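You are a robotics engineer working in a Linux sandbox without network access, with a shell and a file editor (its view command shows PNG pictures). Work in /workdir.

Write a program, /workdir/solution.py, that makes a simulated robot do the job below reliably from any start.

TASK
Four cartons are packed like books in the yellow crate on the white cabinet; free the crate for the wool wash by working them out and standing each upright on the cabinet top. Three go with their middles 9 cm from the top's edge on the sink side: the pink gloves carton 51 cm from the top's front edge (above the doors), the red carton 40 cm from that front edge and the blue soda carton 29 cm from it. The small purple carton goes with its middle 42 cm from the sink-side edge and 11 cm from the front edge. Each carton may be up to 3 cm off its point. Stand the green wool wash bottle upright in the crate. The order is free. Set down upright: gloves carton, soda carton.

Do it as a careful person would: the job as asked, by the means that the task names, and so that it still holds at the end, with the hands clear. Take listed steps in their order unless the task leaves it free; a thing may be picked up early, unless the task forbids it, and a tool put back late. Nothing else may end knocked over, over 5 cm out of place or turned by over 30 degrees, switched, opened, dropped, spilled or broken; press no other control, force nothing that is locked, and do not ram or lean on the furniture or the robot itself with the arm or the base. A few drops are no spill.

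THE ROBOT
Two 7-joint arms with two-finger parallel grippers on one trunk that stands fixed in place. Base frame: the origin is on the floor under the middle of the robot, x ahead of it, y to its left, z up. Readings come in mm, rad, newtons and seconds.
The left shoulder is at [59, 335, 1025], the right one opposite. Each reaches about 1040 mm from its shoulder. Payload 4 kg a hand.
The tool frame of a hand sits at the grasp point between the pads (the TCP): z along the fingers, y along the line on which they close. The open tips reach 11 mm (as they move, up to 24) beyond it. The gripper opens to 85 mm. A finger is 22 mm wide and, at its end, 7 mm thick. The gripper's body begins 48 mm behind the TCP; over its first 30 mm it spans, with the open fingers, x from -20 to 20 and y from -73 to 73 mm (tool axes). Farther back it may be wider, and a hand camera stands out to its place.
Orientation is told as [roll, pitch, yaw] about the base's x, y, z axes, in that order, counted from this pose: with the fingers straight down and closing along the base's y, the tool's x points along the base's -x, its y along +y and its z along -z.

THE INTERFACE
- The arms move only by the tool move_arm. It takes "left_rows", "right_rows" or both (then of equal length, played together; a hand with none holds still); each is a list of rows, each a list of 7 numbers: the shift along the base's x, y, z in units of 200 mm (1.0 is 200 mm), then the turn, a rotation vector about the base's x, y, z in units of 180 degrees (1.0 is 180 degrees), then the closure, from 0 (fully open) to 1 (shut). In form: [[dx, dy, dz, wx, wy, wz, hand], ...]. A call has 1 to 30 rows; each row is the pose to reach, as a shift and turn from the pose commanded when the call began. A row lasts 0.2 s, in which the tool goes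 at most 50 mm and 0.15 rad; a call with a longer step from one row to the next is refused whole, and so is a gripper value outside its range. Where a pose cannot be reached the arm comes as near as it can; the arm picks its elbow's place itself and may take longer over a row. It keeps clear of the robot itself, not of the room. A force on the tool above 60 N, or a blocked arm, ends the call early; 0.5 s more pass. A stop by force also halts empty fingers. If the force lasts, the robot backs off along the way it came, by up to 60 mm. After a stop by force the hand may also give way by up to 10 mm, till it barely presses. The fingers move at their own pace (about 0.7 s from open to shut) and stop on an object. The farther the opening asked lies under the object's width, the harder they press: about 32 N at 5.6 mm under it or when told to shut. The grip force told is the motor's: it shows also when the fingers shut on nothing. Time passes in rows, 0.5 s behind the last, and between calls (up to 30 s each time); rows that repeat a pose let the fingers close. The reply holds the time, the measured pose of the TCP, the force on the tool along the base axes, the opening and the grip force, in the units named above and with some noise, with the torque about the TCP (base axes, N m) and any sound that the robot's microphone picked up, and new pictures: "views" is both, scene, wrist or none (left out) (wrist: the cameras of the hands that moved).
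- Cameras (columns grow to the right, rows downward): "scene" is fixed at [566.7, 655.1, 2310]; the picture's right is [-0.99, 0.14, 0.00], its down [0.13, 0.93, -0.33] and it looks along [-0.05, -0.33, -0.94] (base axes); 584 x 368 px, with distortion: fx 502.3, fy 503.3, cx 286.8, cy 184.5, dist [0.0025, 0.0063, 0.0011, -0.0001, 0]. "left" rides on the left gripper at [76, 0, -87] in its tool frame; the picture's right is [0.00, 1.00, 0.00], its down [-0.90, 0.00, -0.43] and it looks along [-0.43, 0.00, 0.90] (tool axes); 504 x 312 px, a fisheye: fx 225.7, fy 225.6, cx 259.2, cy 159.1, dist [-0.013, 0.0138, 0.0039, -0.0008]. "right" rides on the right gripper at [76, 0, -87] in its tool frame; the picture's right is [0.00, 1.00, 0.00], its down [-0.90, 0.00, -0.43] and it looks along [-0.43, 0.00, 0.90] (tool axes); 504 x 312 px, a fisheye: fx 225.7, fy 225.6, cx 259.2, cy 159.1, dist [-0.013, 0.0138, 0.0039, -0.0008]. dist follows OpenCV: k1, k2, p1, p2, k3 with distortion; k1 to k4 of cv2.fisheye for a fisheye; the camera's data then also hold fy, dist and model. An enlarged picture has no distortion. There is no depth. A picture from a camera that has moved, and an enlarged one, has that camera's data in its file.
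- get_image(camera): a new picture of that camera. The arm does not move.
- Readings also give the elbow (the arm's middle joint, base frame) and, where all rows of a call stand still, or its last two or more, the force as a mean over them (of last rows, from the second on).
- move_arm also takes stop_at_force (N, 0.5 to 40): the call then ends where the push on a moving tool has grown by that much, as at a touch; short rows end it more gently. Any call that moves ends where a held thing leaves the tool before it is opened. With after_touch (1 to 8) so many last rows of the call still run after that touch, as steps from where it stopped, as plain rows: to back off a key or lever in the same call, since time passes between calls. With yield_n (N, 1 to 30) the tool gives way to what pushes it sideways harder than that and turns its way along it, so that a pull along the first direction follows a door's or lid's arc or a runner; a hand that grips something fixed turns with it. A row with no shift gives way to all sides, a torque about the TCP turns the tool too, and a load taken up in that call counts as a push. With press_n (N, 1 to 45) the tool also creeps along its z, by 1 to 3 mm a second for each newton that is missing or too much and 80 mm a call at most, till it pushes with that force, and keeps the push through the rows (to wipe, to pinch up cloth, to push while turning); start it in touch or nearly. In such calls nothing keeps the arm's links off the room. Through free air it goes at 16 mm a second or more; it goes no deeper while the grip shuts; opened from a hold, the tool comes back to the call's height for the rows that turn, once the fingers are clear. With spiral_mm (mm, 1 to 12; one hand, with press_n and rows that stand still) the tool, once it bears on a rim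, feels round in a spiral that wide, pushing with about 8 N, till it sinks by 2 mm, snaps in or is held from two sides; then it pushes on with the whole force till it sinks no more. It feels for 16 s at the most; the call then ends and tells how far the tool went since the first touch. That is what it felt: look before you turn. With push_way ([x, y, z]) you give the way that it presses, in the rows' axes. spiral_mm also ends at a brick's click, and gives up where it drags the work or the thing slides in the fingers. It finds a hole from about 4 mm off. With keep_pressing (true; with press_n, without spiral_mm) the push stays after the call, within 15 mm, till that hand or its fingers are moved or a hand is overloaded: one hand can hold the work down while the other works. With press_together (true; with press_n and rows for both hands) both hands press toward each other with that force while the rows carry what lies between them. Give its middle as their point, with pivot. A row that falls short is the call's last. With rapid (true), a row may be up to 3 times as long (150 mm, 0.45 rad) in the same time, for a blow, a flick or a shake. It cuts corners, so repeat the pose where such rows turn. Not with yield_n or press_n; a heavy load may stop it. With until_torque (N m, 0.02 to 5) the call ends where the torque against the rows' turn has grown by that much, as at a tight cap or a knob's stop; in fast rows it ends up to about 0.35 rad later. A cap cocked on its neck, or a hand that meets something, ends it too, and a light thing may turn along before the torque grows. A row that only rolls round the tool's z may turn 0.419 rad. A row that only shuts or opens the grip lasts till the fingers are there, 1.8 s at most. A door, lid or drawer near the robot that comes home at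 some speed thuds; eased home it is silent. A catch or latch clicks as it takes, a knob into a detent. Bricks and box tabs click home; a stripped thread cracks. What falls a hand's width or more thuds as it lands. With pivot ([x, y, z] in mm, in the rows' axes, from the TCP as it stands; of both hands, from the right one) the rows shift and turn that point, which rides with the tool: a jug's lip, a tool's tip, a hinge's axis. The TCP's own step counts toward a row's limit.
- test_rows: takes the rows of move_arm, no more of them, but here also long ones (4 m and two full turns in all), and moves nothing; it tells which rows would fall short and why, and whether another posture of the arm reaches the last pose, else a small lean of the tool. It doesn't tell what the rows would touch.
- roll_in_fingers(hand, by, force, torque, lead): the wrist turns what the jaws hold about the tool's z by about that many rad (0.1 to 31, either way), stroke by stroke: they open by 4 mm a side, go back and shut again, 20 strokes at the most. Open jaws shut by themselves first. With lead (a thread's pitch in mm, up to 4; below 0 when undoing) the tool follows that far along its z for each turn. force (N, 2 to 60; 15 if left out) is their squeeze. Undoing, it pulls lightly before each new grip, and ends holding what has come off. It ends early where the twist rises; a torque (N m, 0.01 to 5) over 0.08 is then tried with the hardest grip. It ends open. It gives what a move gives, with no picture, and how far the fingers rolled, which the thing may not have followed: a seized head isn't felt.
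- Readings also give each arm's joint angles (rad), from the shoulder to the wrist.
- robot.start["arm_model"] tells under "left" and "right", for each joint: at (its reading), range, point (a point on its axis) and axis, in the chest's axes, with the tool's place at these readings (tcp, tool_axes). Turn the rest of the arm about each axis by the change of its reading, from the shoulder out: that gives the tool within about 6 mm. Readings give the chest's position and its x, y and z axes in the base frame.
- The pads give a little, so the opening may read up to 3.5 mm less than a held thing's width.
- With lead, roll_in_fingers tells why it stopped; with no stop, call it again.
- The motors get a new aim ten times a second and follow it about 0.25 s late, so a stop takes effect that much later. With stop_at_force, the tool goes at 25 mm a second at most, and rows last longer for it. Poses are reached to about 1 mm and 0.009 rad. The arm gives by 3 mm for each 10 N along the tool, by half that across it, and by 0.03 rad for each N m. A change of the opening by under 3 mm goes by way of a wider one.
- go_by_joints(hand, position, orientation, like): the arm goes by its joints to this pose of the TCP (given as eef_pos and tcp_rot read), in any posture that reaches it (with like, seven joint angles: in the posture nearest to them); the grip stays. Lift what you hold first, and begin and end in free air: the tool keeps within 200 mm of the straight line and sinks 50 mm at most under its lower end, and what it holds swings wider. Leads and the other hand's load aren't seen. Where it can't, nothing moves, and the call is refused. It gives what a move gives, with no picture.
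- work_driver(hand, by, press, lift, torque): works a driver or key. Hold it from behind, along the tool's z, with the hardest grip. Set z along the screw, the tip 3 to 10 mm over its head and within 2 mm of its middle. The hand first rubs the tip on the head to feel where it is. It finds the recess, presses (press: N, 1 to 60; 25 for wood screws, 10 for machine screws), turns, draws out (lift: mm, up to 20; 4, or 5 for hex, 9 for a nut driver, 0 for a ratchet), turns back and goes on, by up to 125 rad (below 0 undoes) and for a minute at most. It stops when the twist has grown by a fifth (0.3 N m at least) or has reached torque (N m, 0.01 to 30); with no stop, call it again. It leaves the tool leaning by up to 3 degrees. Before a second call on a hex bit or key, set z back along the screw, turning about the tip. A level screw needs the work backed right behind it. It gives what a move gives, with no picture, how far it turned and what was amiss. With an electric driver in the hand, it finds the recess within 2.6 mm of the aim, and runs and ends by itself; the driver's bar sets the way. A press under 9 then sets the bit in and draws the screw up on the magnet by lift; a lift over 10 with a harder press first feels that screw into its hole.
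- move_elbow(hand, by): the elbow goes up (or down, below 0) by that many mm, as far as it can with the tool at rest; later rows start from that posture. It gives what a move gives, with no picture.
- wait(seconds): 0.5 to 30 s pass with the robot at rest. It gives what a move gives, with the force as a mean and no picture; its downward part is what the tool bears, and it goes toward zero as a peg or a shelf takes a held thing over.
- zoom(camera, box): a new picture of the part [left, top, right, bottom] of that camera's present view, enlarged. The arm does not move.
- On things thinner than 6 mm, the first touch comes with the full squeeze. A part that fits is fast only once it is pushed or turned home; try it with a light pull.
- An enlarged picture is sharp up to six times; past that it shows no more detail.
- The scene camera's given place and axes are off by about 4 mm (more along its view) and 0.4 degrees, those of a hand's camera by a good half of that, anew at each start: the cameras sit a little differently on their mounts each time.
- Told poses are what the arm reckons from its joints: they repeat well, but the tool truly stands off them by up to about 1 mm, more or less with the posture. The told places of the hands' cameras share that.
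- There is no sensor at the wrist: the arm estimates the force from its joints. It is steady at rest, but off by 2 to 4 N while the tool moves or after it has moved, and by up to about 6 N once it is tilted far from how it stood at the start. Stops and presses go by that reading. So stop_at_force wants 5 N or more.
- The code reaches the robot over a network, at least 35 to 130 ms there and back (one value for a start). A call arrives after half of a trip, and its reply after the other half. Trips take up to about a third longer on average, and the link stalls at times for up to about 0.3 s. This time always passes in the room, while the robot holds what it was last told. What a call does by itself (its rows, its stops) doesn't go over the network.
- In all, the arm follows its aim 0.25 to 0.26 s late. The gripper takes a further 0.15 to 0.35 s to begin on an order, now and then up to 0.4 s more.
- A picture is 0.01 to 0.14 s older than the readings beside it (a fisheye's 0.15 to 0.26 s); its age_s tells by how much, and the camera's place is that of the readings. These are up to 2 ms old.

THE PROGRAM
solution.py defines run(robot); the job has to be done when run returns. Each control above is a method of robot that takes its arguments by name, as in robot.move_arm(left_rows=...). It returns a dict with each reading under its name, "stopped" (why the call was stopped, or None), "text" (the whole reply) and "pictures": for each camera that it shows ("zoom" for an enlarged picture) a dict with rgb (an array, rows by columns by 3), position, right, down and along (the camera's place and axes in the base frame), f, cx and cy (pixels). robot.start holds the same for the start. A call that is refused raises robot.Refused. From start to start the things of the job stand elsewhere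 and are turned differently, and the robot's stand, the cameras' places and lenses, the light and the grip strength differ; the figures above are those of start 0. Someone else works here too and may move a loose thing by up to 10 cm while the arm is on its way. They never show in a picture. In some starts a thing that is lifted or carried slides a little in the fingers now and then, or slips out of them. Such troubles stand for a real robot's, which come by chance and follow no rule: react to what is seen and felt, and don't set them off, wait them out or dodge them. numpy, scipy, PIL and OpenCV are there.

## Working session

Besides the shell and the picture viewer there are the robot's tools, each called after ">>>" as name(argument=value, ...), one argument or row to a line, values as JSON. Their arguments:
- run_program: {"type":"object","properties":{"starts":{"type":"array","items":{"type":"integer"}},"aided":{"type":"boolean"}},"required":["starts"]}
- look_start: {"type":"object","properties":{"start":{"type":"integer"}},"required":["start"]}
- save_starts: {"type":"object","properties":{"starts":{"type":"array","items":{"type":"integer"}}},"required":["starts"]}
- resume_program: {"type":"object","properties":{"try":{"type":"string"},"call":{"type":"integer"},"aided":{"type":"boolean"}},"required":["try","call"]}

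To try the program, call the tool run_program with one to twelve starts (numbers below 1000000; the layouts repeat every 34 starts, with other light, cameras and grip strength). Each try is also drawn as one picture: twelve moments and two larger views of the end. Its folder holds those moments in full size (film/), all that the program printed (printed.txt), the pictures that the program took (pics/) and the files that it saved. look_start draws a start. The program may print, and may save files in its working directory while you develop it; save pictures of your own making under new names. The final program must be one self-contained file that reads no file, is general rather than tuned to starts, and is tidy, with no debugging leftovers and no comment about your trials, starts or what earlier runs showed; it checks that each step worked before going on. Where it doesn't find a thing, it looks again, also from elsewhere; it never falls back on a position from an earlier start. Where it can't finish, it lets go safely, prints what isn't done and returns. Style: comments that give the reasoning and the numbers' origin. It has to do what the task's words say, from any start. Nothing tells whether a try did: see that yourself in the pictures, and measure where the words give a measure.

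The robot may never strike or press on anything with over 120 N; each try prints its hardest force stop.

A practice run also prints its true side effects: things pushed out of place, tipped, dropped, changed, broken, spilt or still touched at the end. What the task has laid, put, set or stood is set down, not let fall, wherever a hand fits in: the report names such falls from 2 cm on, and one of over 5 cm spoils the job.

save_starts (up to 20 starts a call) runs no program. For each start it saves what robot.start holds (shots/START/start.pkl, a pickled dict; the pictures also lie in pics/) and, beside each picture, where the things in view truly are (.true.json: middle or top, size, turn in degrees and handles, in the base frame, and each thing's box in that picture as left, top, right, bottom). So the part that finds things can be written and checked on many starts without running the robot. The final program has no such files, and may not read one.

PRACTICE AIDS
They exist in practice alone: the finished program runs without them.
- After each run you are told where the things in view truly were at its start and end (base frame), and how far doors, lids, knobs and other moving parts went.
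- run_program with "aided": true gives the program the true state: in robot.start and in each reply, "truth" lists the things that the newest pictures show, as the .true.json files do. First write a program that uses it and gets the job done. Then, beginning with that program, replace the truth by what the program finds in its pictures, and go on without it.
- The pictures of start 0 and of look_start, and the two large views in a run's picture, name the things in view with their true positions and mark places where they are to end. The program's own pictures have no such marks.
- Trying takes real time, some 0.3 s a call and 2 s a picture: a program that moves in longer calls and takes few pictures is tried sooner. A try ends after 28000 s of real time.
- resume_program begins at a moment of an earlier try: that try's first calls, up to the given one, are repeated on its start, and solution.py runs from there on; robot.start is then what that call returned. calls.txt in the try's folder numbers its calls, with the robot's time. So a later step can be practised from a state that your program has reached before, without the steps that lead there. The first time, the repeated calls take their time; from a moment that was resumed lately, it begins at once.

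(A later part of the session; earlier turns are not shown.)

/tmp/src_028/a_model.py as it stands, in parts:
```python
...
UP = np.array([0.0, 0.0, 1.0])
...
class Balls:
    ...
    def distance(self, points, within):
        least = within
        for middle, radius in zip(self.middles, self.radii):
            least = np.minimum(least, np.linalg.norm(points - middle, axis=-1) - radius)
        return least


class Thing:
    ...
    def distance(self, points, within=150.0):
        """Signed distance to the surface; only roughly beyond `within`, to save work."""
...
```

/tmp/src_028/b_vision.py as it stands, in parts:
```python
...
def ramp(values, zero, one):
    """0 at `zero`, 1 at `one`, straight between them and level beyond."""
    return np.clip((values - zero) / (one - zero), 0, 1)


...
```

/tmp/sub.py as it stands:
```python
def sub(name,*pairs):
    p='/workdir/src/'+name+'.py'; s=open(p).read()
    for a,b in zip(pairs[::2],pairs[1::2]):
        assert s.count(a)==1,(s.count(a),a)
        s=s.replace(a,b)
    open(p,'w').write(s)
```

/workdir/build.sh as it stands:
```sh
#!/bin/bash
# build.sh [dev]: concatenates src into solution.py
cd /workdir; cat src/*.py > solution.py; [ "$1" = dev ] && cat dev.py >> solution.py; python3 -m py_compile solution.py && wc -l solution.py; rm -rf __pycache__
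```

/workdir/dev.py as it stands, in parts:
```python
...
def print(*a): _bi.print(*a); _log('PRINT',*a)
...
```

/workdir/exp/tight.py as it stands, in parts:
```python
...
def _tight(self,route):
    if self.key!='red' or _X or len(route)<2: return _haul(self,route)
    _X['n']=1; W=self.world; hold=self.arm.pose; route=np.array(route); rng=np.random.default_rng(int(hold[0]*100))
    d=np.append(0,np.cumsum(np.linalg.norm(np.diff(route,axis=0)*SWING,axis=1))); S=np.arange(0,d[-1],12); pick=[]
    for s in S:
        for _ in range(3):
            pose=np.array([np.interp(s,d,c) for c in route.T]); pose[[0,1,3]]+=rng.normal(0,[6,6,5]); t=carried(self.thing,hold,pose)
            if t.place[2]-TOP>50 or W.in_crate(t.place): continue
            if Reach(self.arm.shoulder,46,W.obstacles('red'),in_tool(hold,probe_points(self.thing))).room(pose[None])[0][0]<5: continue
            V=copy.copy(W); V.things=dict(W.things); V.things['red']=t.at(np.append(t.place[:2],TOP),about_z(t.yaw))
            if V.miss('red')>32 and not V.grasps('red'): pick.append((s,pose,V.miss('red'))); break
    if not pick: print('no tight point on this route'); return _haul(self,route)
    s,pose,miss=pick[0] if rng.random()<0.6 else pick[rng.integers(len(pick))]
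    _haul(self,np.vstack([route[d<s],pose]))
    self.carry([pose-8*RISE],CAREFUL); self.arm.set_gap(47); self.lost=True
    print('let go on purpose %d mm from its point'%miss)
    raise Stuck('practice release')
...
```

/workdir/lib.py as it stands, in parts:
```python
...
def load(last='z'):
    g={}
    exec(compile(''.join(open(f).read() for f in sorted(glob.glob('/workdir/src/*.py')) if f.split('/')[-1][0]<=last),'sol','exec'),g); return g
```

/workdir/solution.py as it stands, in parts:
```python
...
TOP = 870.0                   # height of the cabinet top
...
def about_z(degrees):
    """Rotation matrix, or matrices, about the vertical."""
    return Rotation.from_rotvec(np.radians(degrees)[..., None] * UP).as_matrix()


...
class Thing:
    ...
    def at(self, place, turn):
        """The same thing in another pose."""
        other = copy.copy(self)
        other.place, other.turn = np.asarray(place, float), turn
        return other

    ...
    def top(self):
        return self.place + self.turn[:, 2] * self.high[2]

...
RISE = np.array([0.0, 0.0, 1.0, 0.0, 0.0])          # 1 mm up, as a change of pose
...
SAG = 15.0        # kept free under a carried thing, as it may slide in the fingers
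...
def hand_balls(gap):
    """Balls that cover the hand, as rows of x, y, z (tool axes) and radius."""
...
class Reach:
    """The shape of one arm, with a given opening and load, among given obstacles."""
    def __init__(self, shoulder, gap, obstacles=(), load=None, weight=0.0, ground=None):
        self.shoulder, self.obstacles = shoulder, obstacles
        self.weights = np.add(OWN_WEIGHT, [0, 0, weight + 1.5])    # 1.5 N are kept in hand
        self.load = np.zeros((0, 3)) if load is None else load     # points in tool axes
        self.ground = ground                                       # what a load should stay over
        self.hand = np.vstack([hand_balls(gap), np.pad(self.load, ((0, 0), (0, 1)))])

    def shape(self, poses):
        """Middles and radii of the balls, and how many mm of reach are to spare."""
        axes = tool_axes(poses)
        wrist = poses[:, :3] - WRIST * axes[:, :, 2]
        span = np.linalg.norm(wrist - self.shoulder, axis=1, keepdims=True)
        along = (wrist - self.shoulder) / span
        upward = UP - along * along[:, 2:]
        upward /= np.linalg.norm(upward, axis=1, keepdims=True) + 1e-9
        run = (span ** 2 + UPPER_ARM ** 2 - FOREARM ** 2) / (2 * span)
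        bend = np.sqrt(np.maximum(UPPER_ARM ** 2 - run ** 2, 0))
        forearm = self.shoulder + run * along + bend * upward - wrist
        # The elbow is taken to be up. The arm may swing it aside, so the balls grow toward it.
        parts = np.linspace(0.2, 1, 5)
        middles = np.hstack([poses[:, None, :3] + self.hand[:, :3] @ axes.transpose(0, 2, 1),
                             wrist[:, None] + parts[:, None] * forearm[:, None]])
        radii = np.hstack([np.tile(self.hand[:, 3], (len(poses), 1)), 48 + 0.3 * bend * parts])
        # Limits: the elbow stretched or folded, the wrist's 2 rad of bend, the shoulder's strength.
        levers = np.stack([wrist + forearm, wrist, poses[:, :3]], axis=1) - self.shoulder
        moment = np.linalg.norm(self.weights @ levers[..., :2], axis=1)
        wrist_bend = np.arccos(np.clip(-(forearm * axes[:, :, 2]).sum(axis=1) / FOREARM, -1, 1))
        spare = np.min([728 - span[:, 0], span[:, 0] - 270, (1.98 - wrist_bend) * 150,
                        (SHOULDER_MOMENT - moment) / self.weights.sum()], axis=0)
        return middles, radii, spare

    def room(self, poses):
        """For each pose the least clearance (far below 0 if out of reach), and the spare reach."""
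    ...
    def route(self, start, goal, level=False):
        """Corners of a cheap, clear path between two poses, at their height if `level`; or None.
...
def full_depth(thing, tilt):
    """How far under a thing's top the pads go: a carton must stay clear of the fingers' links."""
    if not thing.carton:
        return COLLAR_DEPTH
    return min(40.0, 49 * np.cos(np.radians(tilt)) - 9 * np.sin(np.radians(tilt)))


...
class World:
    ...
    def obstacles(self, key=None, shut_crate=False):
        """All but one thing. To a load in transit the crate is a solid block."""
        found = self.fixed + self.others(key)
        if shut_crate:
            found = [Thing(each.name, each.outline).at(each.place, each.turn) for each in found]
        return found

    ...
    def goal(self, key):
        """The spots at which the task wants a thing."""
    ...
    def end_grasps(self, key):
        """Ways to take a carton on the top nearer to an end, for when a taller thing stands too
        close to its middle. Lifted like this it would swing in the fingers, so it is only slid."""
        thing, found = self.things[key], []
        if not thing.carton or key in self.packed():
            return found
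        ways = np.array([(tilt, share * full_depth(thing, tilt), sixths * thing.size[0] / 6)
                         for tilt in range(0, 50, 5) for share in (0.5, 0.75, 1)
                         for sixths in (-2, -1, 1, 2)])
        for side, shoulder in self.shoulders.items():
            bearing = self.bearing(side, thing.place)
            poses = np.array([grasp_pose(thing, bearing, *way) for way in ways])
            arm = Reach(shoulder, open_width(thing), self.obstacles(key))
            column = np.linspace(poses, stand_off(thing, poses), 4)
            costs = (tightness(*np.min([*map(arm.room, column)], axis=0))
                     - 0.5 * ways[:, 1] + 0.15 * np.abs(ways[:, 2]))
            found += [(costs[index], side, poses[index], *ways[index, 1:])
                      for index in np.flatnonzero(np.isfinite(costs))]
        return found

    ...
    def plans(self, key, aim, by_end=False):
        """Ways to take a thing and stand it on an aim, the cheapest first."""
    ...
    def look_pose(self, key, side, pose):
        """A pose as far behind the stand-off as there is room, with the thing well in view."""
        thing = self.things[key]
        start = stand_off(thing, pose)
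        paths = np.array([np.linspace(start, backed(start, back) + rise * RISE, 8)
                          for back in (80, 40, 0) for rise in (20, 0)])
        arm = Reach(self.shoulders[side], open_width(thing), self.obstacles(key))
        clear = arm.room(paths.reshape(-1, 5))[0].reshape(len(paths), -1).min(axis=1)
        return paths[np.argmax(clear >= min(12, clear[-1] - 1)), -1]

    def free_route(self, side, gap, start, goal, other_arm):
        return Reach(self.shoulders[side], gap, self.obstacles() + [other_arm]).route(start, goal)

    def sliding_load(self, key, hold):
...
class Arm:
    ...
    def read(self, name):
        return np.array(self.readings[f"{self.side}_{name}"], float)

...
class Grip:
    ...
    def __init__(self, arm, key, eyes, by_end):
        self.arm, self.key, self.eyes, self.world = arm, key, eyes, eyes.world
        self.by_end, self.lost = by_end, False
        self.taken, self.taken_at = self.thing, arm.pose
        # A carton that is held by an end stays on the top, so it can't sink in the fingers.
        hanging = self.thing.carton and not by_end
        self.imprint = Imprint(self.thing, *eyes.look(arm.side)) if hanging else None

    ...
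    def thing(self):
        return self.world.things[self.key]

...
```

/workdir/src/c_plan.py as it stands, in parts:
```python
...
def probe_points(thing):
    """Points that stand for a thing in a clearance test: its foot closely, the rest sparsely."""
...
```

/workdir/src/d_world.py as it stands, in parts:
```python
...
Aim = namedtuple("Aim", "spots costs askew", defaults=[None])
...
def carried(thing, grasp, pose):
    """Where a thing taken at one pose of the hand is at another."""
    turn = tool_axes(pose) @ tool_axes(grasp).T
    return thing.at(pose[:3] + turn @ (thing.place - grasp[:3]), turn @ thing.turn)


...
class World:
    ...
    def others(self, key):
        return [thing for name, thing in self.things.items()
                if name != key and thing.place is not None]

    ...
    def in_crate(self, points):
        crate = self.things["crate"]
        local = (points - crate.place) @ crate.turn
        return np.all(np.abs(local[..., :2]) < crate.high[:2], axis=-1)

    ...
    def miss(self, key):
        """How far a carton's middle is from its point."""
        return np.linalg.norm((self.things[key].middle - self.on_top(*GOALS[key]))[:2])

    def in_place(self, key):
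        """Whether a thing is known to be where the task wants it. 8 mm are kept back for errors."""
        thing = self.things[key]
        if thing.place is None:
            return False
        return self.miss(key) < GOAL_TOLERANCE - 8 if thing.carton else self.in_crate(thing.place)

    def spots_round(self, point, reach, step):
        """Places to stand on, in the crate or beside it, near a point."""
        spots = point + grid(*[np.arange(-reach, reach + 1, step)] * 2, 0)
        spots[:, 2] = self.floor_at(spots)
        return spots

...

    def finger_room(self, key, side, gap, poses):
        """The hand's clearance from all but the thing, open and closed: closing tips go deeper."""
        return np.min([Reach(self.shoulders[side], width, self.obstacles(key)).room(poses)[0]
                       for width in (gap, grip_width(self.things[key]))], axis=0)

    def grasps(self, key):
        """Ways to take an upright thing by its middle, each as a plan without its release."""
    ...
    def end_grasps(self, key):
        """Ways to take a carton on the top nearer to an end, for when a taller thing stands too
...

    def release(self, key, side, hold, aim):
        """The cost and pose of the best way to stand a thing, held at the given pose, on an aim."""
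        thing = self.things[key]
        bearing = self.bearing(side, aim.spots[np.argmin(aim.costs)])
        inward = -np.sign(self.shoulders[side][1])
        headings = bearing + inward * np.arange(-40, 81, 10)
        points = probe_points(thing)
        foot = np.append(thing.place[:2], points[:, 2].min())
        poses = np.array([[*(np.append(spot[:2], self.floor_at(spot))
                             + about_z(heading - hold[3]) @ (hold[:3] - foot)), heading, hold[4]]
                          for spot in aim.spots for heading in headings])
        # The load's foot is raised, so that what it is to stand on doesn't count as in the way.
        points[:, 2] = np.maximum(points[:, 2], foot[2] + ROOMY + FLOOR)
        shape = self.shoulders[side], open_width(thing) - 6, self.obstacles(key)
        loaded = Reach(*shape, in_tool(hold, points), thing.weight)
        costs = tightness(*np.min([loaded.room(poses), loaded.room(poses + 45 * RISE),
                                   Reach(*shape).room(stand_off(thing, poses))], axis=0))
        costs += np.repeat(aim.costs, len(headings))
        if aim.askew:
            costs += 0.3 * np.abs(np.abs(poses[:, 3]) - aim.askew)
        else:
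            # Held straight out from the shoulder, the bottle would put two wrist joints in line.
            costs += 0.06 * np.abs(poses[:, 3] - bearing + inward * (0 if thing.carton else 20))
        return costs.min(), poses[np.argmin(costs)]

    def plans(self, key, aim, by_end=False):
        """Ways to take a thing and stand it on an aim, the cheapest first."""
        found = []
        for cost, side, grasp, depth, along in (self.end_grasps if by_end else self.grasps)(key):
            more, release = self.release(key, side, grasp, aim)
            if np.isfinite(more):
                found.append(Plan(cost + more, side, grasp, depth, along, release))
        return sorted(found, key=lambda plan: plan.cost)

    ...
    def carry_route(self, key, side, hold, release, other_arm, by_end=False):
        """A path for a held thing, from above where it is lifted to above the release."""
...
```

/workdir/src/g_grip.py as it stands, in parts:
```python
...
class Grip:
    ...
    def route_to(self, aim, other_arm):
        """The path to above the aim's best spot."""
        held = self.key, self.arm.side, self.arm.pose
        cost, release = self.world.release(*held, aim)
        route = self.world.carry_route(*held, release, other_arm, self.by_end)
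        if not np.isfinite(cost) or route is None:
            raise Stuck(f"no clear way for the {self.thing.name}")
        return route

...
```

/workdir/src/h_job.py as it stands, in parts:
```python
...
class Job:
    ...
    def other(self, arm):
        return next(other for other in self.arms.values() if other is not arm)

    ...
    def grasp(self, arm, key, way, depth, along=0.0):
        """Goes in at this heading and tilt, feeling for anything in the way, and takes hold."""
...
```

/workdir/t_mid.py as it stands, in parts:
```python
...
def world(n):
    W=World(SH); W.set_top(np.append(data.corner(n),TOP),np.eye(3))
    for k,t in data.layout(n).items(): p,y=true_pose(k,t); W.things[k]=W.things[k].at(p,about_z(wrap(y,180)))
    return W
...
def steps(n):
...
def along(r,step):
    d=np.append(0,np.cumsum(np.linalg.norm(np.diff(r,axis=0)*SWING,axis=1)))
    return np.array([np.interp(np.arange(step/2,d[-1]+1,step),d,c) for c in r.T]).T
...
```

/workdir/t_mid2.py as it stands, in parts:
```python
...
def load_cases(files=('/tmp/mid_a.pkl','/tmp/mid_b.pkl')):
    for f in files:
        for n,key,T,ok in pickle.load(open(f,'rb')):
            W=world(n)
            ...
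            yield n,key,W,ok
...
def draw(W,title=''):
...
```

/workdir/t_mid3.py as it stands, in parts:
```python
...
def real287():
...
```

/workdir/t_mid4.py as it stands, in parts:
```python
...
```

```bash
cd /workdir; f=runs/033_start44/log.txt; n=$(grep -n "PRINT let go" $f | cut -d: -f1); sed -n "$((n-5)),\$p" $f | sed 's/  */ /g' | cut -c1-260; for s in 49 61 67 50 64 37; do echo == $s; f=runs/033_start$s/log.txt; n=$(grep -n "PRINT Trouble: practice" $f | cut -d: -f1); sed -n "$n,\$p" $f | grep -E "plan|locate red|red/(grasp|lift|set_down) |red [lr] " | head -12 | sed 's/ q \[[^]]*\]//; s/  */ /g' | cut -c1-140; done
```

```text
147.8 slide 0.6 red err [2.2 0.6 0.2] y0 lean 0/0
154.9 #97 red r 30 [ 809 -4 1061] 54/55 F [-1 2 -2] g 39.2 14.9 q [-0.2 1. -1.1 1. 0.4 0.6 0.5] 
157.7 #98 red r 10 [ 827 -32 1061] 73/55 F [-2 2 -2] g 39.2 14.9 q [-0. 1.2 -1.2 0.3 0.4 1.3 1.1] 
158.6 #99 red r 2 [ 827 -34 1053] 73/55 F [-2 2 -2] g 39.2 15.0 q [-0.1 1.2 -1.2 0.4 0.3 1.2 1. ] 
159.8 #100 red r 1 [ 826 -33 1054] 72/55 F [-1 2 -1] g 46.8 0.1 q [-0.1 1.2 -1.2 0.4 0.3 1.2 1. ] 
159.8 PRINT let go on purpose 86 mm from its point
160.9 #101 red/let_go r 1 [ 826 -33 1054] 73/55 F [-1 2 -1] g 54.0 0.1 q [-0.1 1.2 -1.2 0.4 0.3 1.2 1. ] 
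163.0 #103 red/let_go r 6 [ 824 -33 1108] 72/55 F [-2 3 -2] g 53.6 0.0 q [ 0.1 1.2 -1.2 0. 0.4 1.4 1.1] 
163.8 #105 red/let_go r 5 [ 824 -33 1108] 72/55 F [-1 4 -2] g 53.6 0.1 q [ 0.1 1.2 -1.2 0. 0.4 1.4 1.1] 
163.8 STUCK in let_go the right arm did not get to where it was sent
163.8 STUCK in move the right arm did not get to where it was sent
163.8 PRINT Trouble: the right arm did not get to where it was sent.
163.8 STUCK in choose no clear way to move the red carton
163.8 STUCK in approach no clear way to move the red carton
163.8 STUCK in move no clear way to move the red carton
163.8 PRINT Trouble: no clear way to move the red carton.
163.8 STUCK in park no clear way for the right arm
163.8 STUCK in find_again no clear way for the right arm
163.8 PRINT Stopped: no clear way for the right arm.
163.8 PRINT Not done: red carton, purple carton, wool wash bottle.
== 49
168.2 plan right 62 [ 781. -173.4 1012.4 49.9 40. ] d31 a0 [ 763.5 -219.9 1012.4 70.3 40. ]
171.8 locate red err [2.8 3. 0. ] y0 lean 0/0 sup 0.97 den 0.00 miss 43
174.1 locate red err [2.4 1.7 0. ] y0 lean 0/0 sup 0.94 den 0.00 miss 42
177.5 #108 red/grasp r 13 [ 781 -174 1012] 50/40 F [-2 -2 0] g 60.4 0.1 
179.3 #109 red/grasp r 1 [ 780 -174 1012] 50/41 F [-2 0 0] g 39.1 18.7 
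181.7 #111 red/lift r 5 [ 781 -175 1052] 50/40 F [-2 0 -1] g 39.1 18.8 
184.4 #113 red r 9 [ 762 -220 1052] 70/40 F [-2 -2 -1] g 39.1 18.7 
188.3 #117 red/set_down r 14 [ 763 -220 1012] 70/40 F [-3 -2 1] g 39.1 18.6 3 (right hand): the force on the tool changed by as mu 
193.2 locate red err [1.5 2.4 0. ] y0 lean 0/0 sup 0.96 den 0.00 miss 6
200.5 plan right 9 [ 468.6 -183.5 997.9 0.2 10. ] d40 a0 [474.3 121. 993.9 47.9 10. ]
233.7 plan right 32 [ 930.6 13.1 1115.6 21.9 70. ] d53 a0 [ 462.3 -125.6 1119.6 -2.8 70. ]
== 61
175.5 plan right 13 [ 856.1 -65.2 1118.2 18.8 60. ] d53 a0 [ 793.2 28.2 1118.2 24.7 60. ]
207.7 plan right 47 [ 724.5 -81.2 1027.1 86.4 35. ] d17 a20 [ 727.7 -146.7 1027.1 55. 35. ]
211.6 locate red err [1.8 0.7 0. ] y0 lean 0/0 sup 0.99 den 0.00 miss 62
211.6 locate red err [1.7 0.6 0. ] y0 lean 0/0 sup 0.99 den 0.00 miss 62
216.3 #129 red/grasp r 13 [ 724 -81 1027] 86/35 F [ 2 -1 2] g 60.4 0.1 
218.3 #130 red/grasp r 1 [ 724 -81 1027] 86/35 F [ 2 -1 0] g 39.6 13.4 
219.9 #131 red/lift r 1 [ 724 -82 1032] 86/35 F [ 2 0 -2] g 39.6 13.6 
223.8 #132 red r 16 [ 728 -146 1033] 55/35 F [ 2 0 -1] g 39.6 13.6 
225.8 #135 red/set_down r 5 [ 727 -146 1027] 55/35 F [ 1 -1 0] g 39.6 13.5 (right hand): the force on the tool changed by as muc 
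231.2 locate red err [ 1.4 -1.2 0. ] y0 lean 0/0 sup 0.99 den 0.00 miss 0
236.6 plan right 11 [438.8 -92.7 997.9 1.3 10. ] d40 a0 [427.9 169.9 993.9 44.1 10. ]
271.2 plan right 8 [ 795.3 23.4 1118.2 36.1 60. ] d53 a0 [ 432.9 -35.2 1122.2 18.7 60. ]
== 67
165.8 plan right 58 [ 701.1 -205.4 1003.9 69.2 10. ] d40 a0 [ 714.9 -265.7 1003.9 56.6 10. ]
169.3 locate red err [-2. 1.5 0. ] y0 lean 0/0 sup 1.00 den 0.00 miss 55
171.2 locate red err [-2.5 1.3 0. ] y0 lean 0/0 sup 1.00 den 0.00 miss 55
174.7 #109 red/grasp r 13 [ 701 -205 1004] 69/10 F [ 0 -1 0] g 60.0 0.1 
176.5 #110 red/grasp r 1 [ 701 -206 1003] 69/10 F [ 0 0 -2] g 38.8 20.0 
178.8 #112 red/lift r 5 [ 701 -205 1044] 69/10 F [ 1 -1 -1] g 38.8 20.1 
181.1 #114 red r 7 [ 715 -266 1043] 57/10 F [ 0 -1 0] g 38.8 19.9 
185.0 #118 red/set_down r 14 [ 715 -266 1003] 57/10 F [-1 -1 2] g 38.8 19.8 3 (right hand): the force on the tool changed by as mu 
189.2 locate red err [-2.2 0.9 0. ] y0 lean 0/0 sup 1.00 den 0.00 miss 6
194.5 plan right 9 [ 437.9 -195. 997.9 -0.3 10. ] d40 a0 [424.7 71.4 993.9 47.7 10. ]
227.1 plan right 28 [ 893.3 3.7 1115.6 27. 70. ] d53 a0 [ 432.7 -137.2 1119.6 -2.9 70. ]
== 50
162.9 plan right 42 [ 773.2 -140.7 1028.3 63.6 40. ] d15 a-40 [ 756.2 -199.9 1028.3 63.8 40. ]
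166.1 locate red err [1.7 3.2 0. ] y0 lean 0/0 sup 0.88 den 0.06 miss 66
168.1 locate red err [0.6 1.1 0. ] y0 lean 0/0 sup 0.99 den 0.02 miss 64
171.2 #109 red/grasp r 12 [ 774 -140 1029] 64/40 F [0 0 0] g 60.5 0.1 
172.9 #110 red/grasp r 1 [ 774 -140 1029] 64/40 F [0 0 0] g 39.2 18.5 
174.1 #111 red/lift r 1 [ 773 -141 1034] 64/40 F [ 0 2 -2] g 39.2 18.6 
176.6 #112 red r 6 [ 757 -200 1037] 64/40 F [0 2 4] g 39.2 19.2 
178.0 #115 red/set_down r 6 [ 757 -200 1037] 64/40 F [-1 0 2] g 39.2 19.9 (right hand): the force on the tool changed by as muc 
179.5 #116 red/set_down r 6 [ 756 -200 1037] 64/41 F [-2 2 1] g 39.2 19.2 (right hand): the force on the tool changed by as muc 
184.3 locate red err [0.1 0.6 0. ] y0 lean 0/0 sup 0.99 den 0.02 miss 8
190.1 plan right 9 [ 451.7 -134.9 997.9 -0.8 10. ] d40 a0 [478.3 169.7 993.9 50.1 10. ]
221.8 plan right 41 [ 906.9 93. 1114.2 46.8 75. ] d53 a0 [ 444.1 -81.6 1118.2 2.6 75. ]
== 64
207.2 plan left 11 [ 818.4 -56.5 1118.2 -27.4 60. ] d53 a0 [ 806.1 30.9 1118.2 -1.5 60. ]
245.3 plan right 42 [ 707.1 -91.3 1024.9 76.6 25. ] d20 a20 [ 714.9 -145.7 1024.9 55.1 25. ]
248.9 locate red err [-1.8 -1.8 0. ] y0 lean 0/0 sup 1.00 den 0.00 miss 51
250.8 locate red err [-1.8 -1.6 0. ] y0 lean 0/0 sup 1.00 den 0.00 miss 51
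254.2 #153 red/grasp r 13 [ 707 -93 1025] 77/25 F [1 0 1] g 60.0 0.0 
255.7 #154 red/grasp r 1 [ 707 -93 1025] 77/25 F [1 0 3] g 39.5 13.6 
257.3 #155 red/lift r 1 [ 707 -93 1030] 76/25 F [ 1 1 -1] g 39.5 13.2 
260.4 #156 red r 12 [ 715 -146 1032] 56/25 F [ 1 1 -2] g 39.2 13.1 
262.3 #159 red/set_down r 6 [ 716 -145 1030] 55/25 F [ 0 0 -1] g 39.2 13.0 (right hand): the force on the tool changed by as muc 
267.6 locate red err [-2.3 -0.8 0. ] y0 lean 0/0 sup 1.00 den 0.00 miss 8
278.2 plan left 24 [438.5 -50.9 998.4 0.5 15. ] d40 a0 [420.3 177.9 994.4 -4.5 15. ]
316.1 plan right 8 [ 809.4 29. 1118.2 26. 60. ] d53 a0 [ 430.6 6.3 1122.2 22.6 60. ]
== 37
173.2 plan right 13 [ 820.1 -52.1 1118.2 20.3 60. ] d53 a0 [ 793.5 29.8 1118.2 25.7 60. ]
203.0 plan right 40 [ 719.4 -93.1 1025.8 69.8 30. ] d18 a20 [ 721.4 -144.4 1025.8 54.9 30. ]
205.9 locate red err [0.4 1.3 0. ] y0 lean 0/0 sup 0.98 den 0.00 miss 50
208.5 locate red err [-0.1 1.1 0. ] y0 lean 0/0 sup 1.00 den 0.00 miss 49
211.6 #131 red/grasp r 12 [ 720 -93 1026] 70/30 F [-1 0 0] g 60.0 0.1 
213.4 #132 red/grasp r 1 [ 720 -93 1026] 70/30 F [-1 0 -1] g 39.7 13.8 
214.6 #133 red/lift r 1 [ 719 -93 1032] 70/30 F [-1 -1 -3] g 39.7 14.1 
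217.0 #134 red r 9 [ 722 -145 1032] 55/30 F [ 0 0 -2] g 39.2 13.8 
218.8 #137 red/set_down r 6 [ 722 -145 1026] 55/30 F [ 0 -1 -2] g 39.2 14.2 (right hand): the force on the tool changed by as muc 
223.6 locate red err [-0.9 0.8 0. ] y0 lean 0/0 sup 1.00 den 0.00 miss 7
228.6 plan right 9 [ 438.1 -105.7 997.9 0.3 10. ] d40 a0 [428.4 171.4 993.9 53.7 10. ]
260.6 plan right 8 [ 795.7 29.2 1118.2 36.3 60. ] d53 a0 [ 435.2 -49.3 1122.2 16.7 60. ]
```

```bash
cd /workdir; grep -E "^ *[0-9.]+ #(109|11[0-9]|12[01]) " runs/033_start50/log.txt | sed 's/  */ /g' | cut -c1-250; python - <<'EOF'
import pickle,cv2,numpy as np
L=pickle.load(open('/workdir/runs/033_start50/log.pkl','rb'))
ims=[]
for i,(tag,r) in enumerate(L):
    if 105<=i<=121:
        for k,p in (r.get('pictures') or {}).items():
            im=cv2.cvtColor(np.array(p['rgb']),cv2.COLOR_RGB2BGR); im=cv2.resize(im,(504,312)); cv2.putText(im,f'{i+1} {tag} {k}',(3,14),0,.5,(0,0,255)); ims.append(im)
        for t in r.get('truth') or []:
            if t['name'] in('colour catcher box',): print(i+1,tag,t.get('centre'),t.get('yaw'),t.get('tilt'))
ims+=[ims[0]*0]*(-len(ims)%3)
cv2.imwrite('/workdir/v/m.png',np.vstack([np.hstack(ims[i:i+3]) for i in range(0,len(ims),3)]))
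EOF
```

```text
171.2 #109 red/grasp r 12 [ 774 -140 1029] 64/40 F [0 0 0] g 60.5 0.1 q [-0.2 0.9 -0.5 0.8 -0.3 1.1 1.1] 
172.9 #110 red/grasp r 1 [ 774 -140 1029] 64/40 F [0 0 0] g 39.2 18.5 q [-0.2 0.9 -0.5 0.8 -0.3 1.1 1.1] 
174.1 #111 red/lift r 1 [ 773 -141 1034] 64/40 F [ 0 2 -2] g 39.2 18.6 q [-0.1 0.9 -0.5 0.8 -0.3 1.1 1.1] 
176.6 #112 red r 6 [ 757 -200 1037] 64/40 F [0 2 4] g 39.2 19.2 q [-0.3 0.8 -0.5 0.9 -0.3 1.1 1.2] 
178.0 #115 red/set_down r 6 [ 757 -200 1037] 64/40 F [-1 0 2] g 39.2 19.9 q [-0.3 0.8 -0.5 0.9 -0.3 1.1 1.2] (right hand): the force on the tool changed by as muc 
179.5 #116 red/set_down r 6 [ 756 -200 1037] 64/41 F [-2 2 1] g 39.2 19.2 q [-0.3 0.8 -0.5 0.9 -0.3 1.1 1.2] (right hand): the force on the tool changed by as muc 
180.6 #117 red/let_go r 1 [ 756 -200 1037] 64/40 F [-1 0 1] g 54.4 0.1 q [-0.3 0.8 -0.5 0.9 -0.3 1.1 1.2] 
182.4 #119 red/let_go r 6 [ 756 -200 1092] 64/40 F [0 1 0] g 54.4 0.0 q [-0.2 0.8 -0.5 0.8 -0.3 1.3 1.1] 
184.3 #121 red/let_go r 6 [ 734 -247 1174] 63/40 F [-1 1 1] g 54.4 0.2 q [-0.3 0.8 -0.5 0.6 -0.3 1.5 1.1] 
106 red/approach [793.0, -101.0, 945.0] 64.0 0
107 red/approach [793.0, -101.0, 945.0] 64.0 0
108 red/approach [793.0, -101.0, 945.0] 64.0 0
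109 red/grasp [793.0, -101.0, 945.0] 64.0 0
110 red/grasp [793.0, -101.0, 945.0] 64.0 0
111 red/lift [793.0, -101.0, 950.0] 64.0 0
112 red [772.0, -167.0, 945.0] 64.0 0
113 red [772.0, -167.0, 945.0] 64.0 0
114 red [772.0, -167.0, 945.0] 64.0 0
115 red/set_down [772.0, -168.0, 945.0] 64.0 0
116 red/set_down [772.0, -168.0, 945.0] 64.0 0
117 red/let_go [771.0, -168.0, 945.0] 64.0 0
118 red/let_go [771.0, -168.0, 945.0] 64.0 0
119 red/let_go [771.0, -168.0, 945.0] 64.0 0
120 red/let_go [771.0, -168.0, 945.0] 64.0 0
121 red/let_go [771.0, -168.0, 945.0] 64.0 0
122 red/let_go [771.0, -168.0, 945.0] 64.0 0
```

View /workdir/v/m.png

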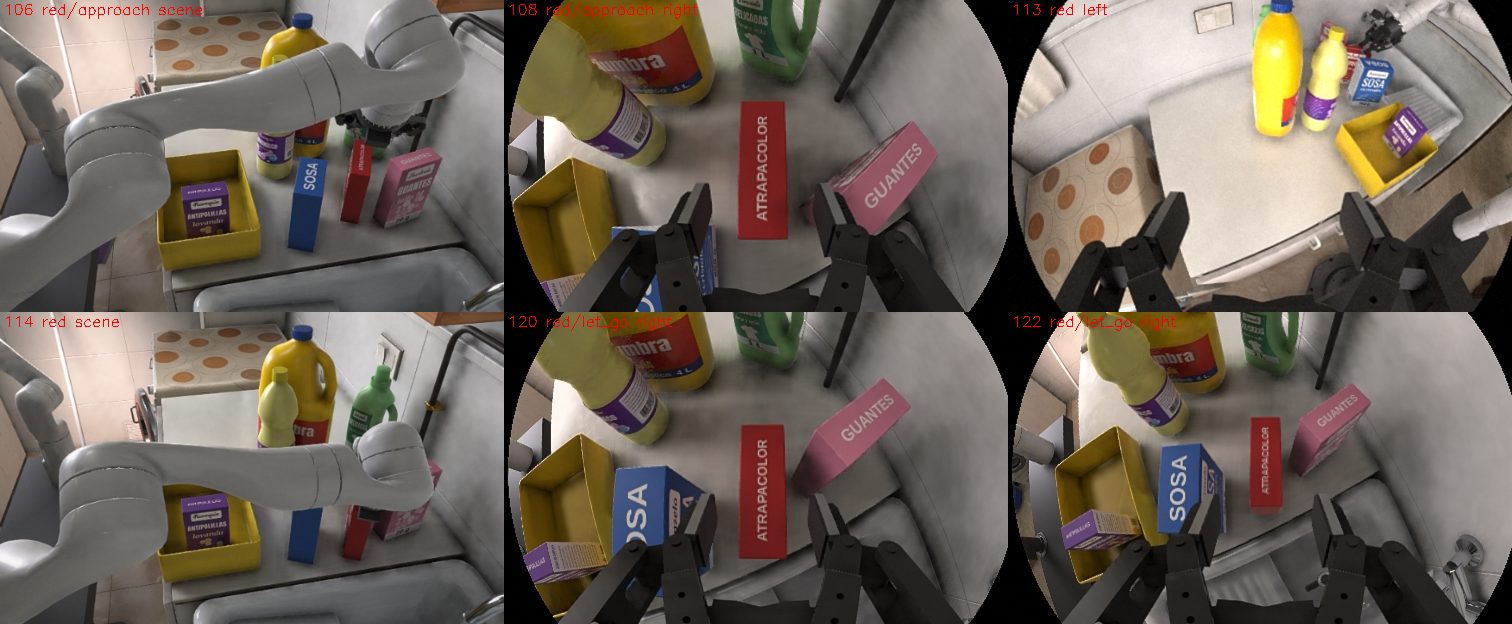

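```bash
cd /workdir; cat > /tmp/p4.py <<'EOF'
exec(open('/tmp/sub.py').read())
sub('c_plan',
'''        self.hand = np.vstack([hand_balls(gap), np.pad(self.load, ((0, 0), (0, 1)))])
''','''        self.hand = np.vstack([hand_balls(gap), np.pad(self.load, ((0, 0), (0, 1)))])
        self.extra_reach = 0.0
''',
'''        return middles, radii, spare

''','''        return middles, radii, spare + self.extra_reach

''')
sub('d_world',
'''        return paths[np.argmax(clear >= min(12, clear[-1] - 1)), -1]
''','''        good = clear >= np.clip(clear[-1] - 1, -15, 12)
        return paths[np.argmax(good), -1] if good.any() else start
''',
'''        return Reach(self.shoulders[side], gap, self.obstacles() + [other_arm]).route(start, goal)
''','''        """A path for an empty hand from where it is, even if that is past the usual reach."""
        arm = Reach(self.shoulders[side], gap, self.obstacles() + [other_arm])
        arm.extra_reach = max(-arm.room(start[None])[1][0], 0)
        return arm.route(start, goal)
''')
sub('g_grip',
"        # A carton that is held by an end stays on the top, so it can't sink in the fingers.\n",
"        # A carton that is held by an end only skims the top, so it can't sink far in the fingers.\n")
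EOF
python /tmp/p4.py; awk 'length>100{print FILENAME": "FNR}' src/*.py
cat > t_mid5.py <<'EOF'
import sys; sys.argv=sys.argv[:1]
from t_mid3 import *
for V,key,aim,p,r in steps(10):
    if key=='red': break
V.things['red']=V.things['red'].at([829,-18,TOP],about_z(72.))
st=np.array([824,-33,1108,72,55.])
print(V.free_route('right',54,st,np.array([500,-40,1300,25,45.]),NOARM))
print(V.look_pose('red','right',st-55*RISE))
print(len(V.plans('red',V.goal('red'))),len(V.plans('red',V.goal('red'),True)))
EOF
python t_mid5.py
python - <<'EOF'
s=open('/workdir/exp/tight.py').read()
s=s.replace("for _ in range(3):","for _ in range(10):").replace("[6,6,5]","[12,12,9]")
s=s.replace("s,pose,miss=pick[0] if rng.random()<0.6 else pick[rng.integers(len(pick))]",
"s,pose,miss=pick[0] if W.top.place[0]<400 else min(pick,key=lambda p:Reach(self.arm.shoulder,46).room(p[1][None]+55*RISE)[1][0])")
open('/workdir/exp/tight.py','w').write(s)
EOF
./build.sh dev; cat exp/tight.py >> solution.py; python -m py_compile solution.py; rm -rf __pycache__
```

```text
[[ 824.  -33. 1108.   72.   55.]
 [ 500.  -40. 1300.   25.   45.]]
[ 824.  -33. 1108.   72.   55.]
0 0
1759 solution.py
```

```bash
cd /workdir; cat > /tmp/p5.py <<'EOF'
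exec(open('/tmp/sub.py').read())
sub('d_world',
'''        ways = np.array([(tilt, share * full_depth(thing, tilt), sixths * thing.size[0] / 6)
                         for tilt in range(0, 50, 5) for share in (0.5, 0.75, 1)
                         for sixths in (-2, -1, 1, 2)])
''','''        # The least depth is what a carton may sink by in the fingers.
        ways = np.array([(tilt, depth, sixths * thing.size[0] / 6) for tilt in range(0, 60, 5)
                         for depth in np.linspace(SAG, full_depth(thing, tilt), 3)
                         for sixths in (-2, -1, 1, 2)])
''')
EOF
python /tmp/p5.py; python t_mid5.py | tail -1; python t_mid4.py; ./build.sh dev; cat exp/tight.py >> solution.py; python -m py_compile solution.py; rm -rf __pycache__
```

```text
0 0
287 [352. 215.] 10 miss 134 grasps 8 plans 8  1.9s
0 [414. 110.] 81 miss 24 grasps 21 plans 21 #0 right tilt 40 d31 along -40 corners 2 cost 34 0.7s
2 [381. 119.] 63 miss 35 grasps 27 plans 27 #0 right tilt 35 d15 along 40 corners 2 cost 51 0.8s
4 [397. 117.] 74 miss 27 grasps 79 plans 79 #0 right tilt 30 d15 along -40 corners 2 cost 36 2.0s
8 [402.  67.] 85 miss 23 grasps 0 plans 0  0.1s
10 [396. 211.] 52 miss 122 grasps 22 plans 22 #0 right tilt 40 d15 along -40 corners 3 cost 44 0.7s
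14 [423.  87.] 66 miss 23 grasps 39 plans 39 #0 right tilt 25 d40 along -20 corners 3 cost 47 1.1s
16 [416. 147.] 66 miss 60 grasps 33 plans 33 #0 right tilt 40 d15 along -40 corners 3 cost 51 0.9s
20 [370.  60.] 37 miss 43 grasps 39 plans 35 #0 right tilt 30 d15 along 20 corners 2 cost 45 1.1s
24 [376.  63.] 59 miss 36 grasps 49 plans 46 #0 right tilt 25 d15 along 40 corners 2 cost 46 1.3s
26 [418. 119.] 81 miss 34 grasps 2 plans 2 #0 right tilt 55 d15 along -40 corners 3 cost 75 0.2s
30 [388. 134.] 67 miss 46 grasps 45 plans 45 #0 right tilt 30 d15 along 20 corners 3 cost 40 1.3s
32 [377.  95.] -61 miss 23 grasps 11 plans 11 #0 left tilt 20 d15 along 20 corners 2 cost 71 0.4s
32 [431.  94.] -77 miss 32 grasps 12 plans 12 #0 left tilt 30 d37 along -40 corners 2 cost 43 0.5s
3 [394. 144.] 89 miss 55 grasps 39 plans 39 #0 right tilt 40 d15 along -20 corners 2 cost 45 1.1s
5 [383.  62.] 58 miss 33 grasps 64 plans 64 #0 right tilt 30 d15 along 20 corners 3 cost 46 1.8s
7 [390. 123.] 57 miss 34 grasps 28 plans 28 #0 right tilt 35 d15 along 20 corners 2 cost 52 1.0s
11 [391. 129.] 74 miss 40 grasps 17 plans 17 #0 right tilt 45 d15 along 40 corners 2 cost 62 0.7s
15 [425. 131.] 39 miss 48 grasps 21 plans 21 #0 right tilt 35 d15 along -20 corners 2 cost 37 0.8s
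17 [398. 127.] 75 miss 37 grasps 60 plans 60 #0 right tilt 30 d15 along -40 corners 3 cost 40 1.7s
19 [405. 128.] 79 miss 39 grasps 57 plans 57 #0 right tilt 40 d31 along -40 corners 2 cost 28 1.7s
27 [353. 250.] 12 miss 167 grasps 96 plans 70 #6 right tilt 40 d23 along -40 corners 5 cost 29 4.3s
27 [405. 119.] 56 miss 29 grasps 41 plans 41 #0 right tilt 25 d15 along -20 corners 3 cost 41 1.3s
29 [379. 153.] 77 miss 66 grasps 38 plans 38 #0 right tilt 30 d15 along 20 corners 4 cost 36 1.3s
31 [378.  83.] 65 miss 23 grasps 22 plans 22 #0 right tilt 20 d15 along -20 corners 2 cost 54 0.8s
33 [343. 242.] 1 miss 162 grasps 64 plans 39 #11 right tilt 45 d15 along -40 corners 8 cost 40 5.8s
33 [391. 131.] 64 miss 42 grasps 54 plans 54 #0 right tilt 25 d15 along 20 corners 2 cost 42 1.7s
1760 solution.py
```

```bash
cd /workdir; cat > /tmp/p6.py <<'EOF'
exec(open('/tmp/sub.py').read())
sub('d_world',
'''    def finger_room(self, key, side, gap, poses):
''','''    def within_slide(self, key, aim):
        """The aim, if a carton is close to it. Else spots near the carton from which it can be
        taken by its middle: there no taller thing is within half the hand's width, 73 mm."""
        thing = self.things[key]
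        if np.linalg.norm(aim.spots - thing.place, axis=1).min() < 70:
            return aim
        spots = self.spots_round(thing.place, 80, 20)
        room = np.min([other.distance(spots + thing.high[2] * UP) for other in self.others(key)], 0)
        costs = np.linalg.norm(spots - thing.place, axis=1) / 10 + 30 * ramp(room, 90, 60)
        best = np.argsort(costs)[:12]
        return Aim(spots[best], costs[best])

    def finger_room(self, key, side, gap, poses):
''',
'''    def release(self, key, side, hold, aim):
        """The cost and pose of the best way to stand a thing, held at the given pose, on an aim."""
        thing = self.things[key]
''','''    def release(self, key, side, hold, aim, by_end):
        """The cost and pose of the best way to stand a thing, held at the given pose, on an aim."""
        thing, aim = self.things[key], self.within_slide(key, aim) if by_end else aim
''',
'more, release = self.release(key, side, grasp, aim)','more, release = self.release(key, side, grasp, aim, by_end)')
sub('g_grip','self.world.release(*held, aim)','self.world.release(*held, aim, self.by_end)')
EOF
python /tmp/p6.py; awk 'length>100{print FILENAME": "FNR}' src/*.py
cat > t_mid6.py <<'EOF'
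"""Chains of plans until the carton is in place."""
import sys; a6=sys.argv[1:]; sys.argv=sys.argv[:1]
from t_mid3 import *
def solve(W,key,aimf=None):
    s=''
    for _ in range(4):
        for by_end in (False,True):
            r=None
            for i,p in enumerate(W.plans(key,W.goal(key),by_end)[:12]):
                r=W.carry_route(key,p.side,p.grasp,p.release,NOARM,by_end)
                if r is not None: break
            if r is not None: break
        if r is None: return False,s
        old=W.things[key]; W.things[key]=carried(old,p.grasp,p.release)
        s+=' [#%d %s t%d d%d a%d c%d moved %d yaw %d]'%(i,p.side[0],p.grasp[4],p.depth,p.along,len(r),np.linalg.norm(W.things[key].place-old.place),W.things[key].yaw)
        if W.in_place(key): return True,s
    return False,s
if __name__=='__main__':
  for n,key,W,ok in [real287()]+list(load_cases()):
    if not ok and W.miss(key)>55:
        t=W.things[key]; print(n,(t.place-W.top.place)[:2].round(),round(t.yaw),'miss',round(W.miss(key)),*solve(W,key))
EOF
python t_mid6.py
cat > t_mid7.py <<'EOF'
"""Red (or pink/blue) stood at random along its route with larger scatter; share that can be finished."""
import sys; a7=sys.argv[1:]; sys.argv=sys.argv[:1]
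from t_mid6 import *
bad=[]; cnt=Counter()
for n in eval(a7[0]):
    rng=np.random.default_rng(1000+n)
    for W,key,aim,p,r in steps(n):
        if key!='red': continue
        old=W.things[key]
        for pose in np.vstack([along(r,22)]):
            t=carried(old,p.grasp,pose)
            if t.place[2]-TOP>75: continue
            t=t.at(np.append(t.place[:2]+rng.normal(0,14,2),TOP),about_z(t.yaw+rng.normal(0,12)))
            pts=probe_points(t); pts[:,2]=np.maximum(pts[:,2],TOP+20)
            if W.in_crate(t.place) or min(o.distance(pts).min() for o in W.obstacles(key))<1: continue
            V=copy.copy(W); V.things=dict(W.things); V.things[key]=t
            if V.miss(key)<30: continue
            U=copy.copy(V); U.things=dict(V.things); ok,s=solve(V,key); kind='FAIL' if not ok else 'middle' if s.count('[')==1 and ' a0 ' in s else 'end'; cnt[kind]+=1
            if not ok: print(n,(t.place-W.top.place)[:2].round(),round(t.yaw),'miss',round(U.miss(key)),len(U.grasps(key)),len(U.end_grasps(key)),s,flush=True); bad.append(draw(U,f'{n} yaw {t.yaw:.0f}'))
        break
print(cnt); pickle.dump(bad,open(a7[1],'wb'))
EOF
(OMP_NUM_THREADS=1 timeout 500 python t_mid7.py "range(0,34,2)" /tmp/b_a.pkl > /tmp/mid_a.txt 2>&1 &); OMP_NUM_THREADS=1 timeout 500 python t_mid7.py "range(1,34,2)" /tmp/b_b.pkl; sleep 15; cat /tmp/mid_a.txt
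```

```text
287 [352. 215.] 10 miss 134 True  [#0 r t25 d40 a40 c2 moved 40 yaw 19] [#0 r t25 d40 a0 c4 moved 125 yaw 59]
10 [396. 211.] 52 miss 122 True  [#0 r t45 d28 a40 c2 moved 0 yaw 24] [#0 r t40 d31 a0 c4 moved 121 yaw 56]
16 [416. 147.] 66 miss 60 True  [#0 r t40 d15 a-40 c3 moved 58 yaw 63]
27 [353. 250.] 12 miss 167 True  [#0 r t30 d37 a-40 c4 moved 60 yaw 26] [#0 r t40 d31 a0 c4 moved 160 yaw 74]
29 [379. 153.] 77 miss 66 True  [#0 r t30 d15 a20 c4 moved 64 yaw 64]
33 [343. 242.] 1 miss 162 True  [#0 r t15 d40 a40 c3 moved 28 yaw 8] [#0 r t40 d31 a0 c4 moved 138 yaw 66]
7 [413. 138.] 84 miss 49 0 0 
Counter({'middle': 95, 'end': 22, 'FAIL': 1})
8 [423.  52.] 81 miss 44 0 0 
10 [433. 197.] 74 miss 112 0 0 
28 [415.  64.] 91 miss 30 0 0 
Counter({'middle': 63, 'end': 17, 'FAIL': 3})
```

```bash
cd /workdir; cat > /tmp/p7.py <<'EOF'
exec(open('/tmp/sub.py').read())
sub('d_world',
'''        room = np.min([other.distance(spots + thing.high[2] * UP) for other in self.others(key)], 0)
''','''        tops = spots + thing.high[2] * UP
        room = np.min([other.distance(tops) for other in self.others(key)], axis=0)
''')
EOF
python /tmp/p7.py; ./build.sh dev; cat exp/tight.py >> solution.py; python -m py_compile solution.py; rm -rf __pycache__
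```

```text
1773 solution.py
```

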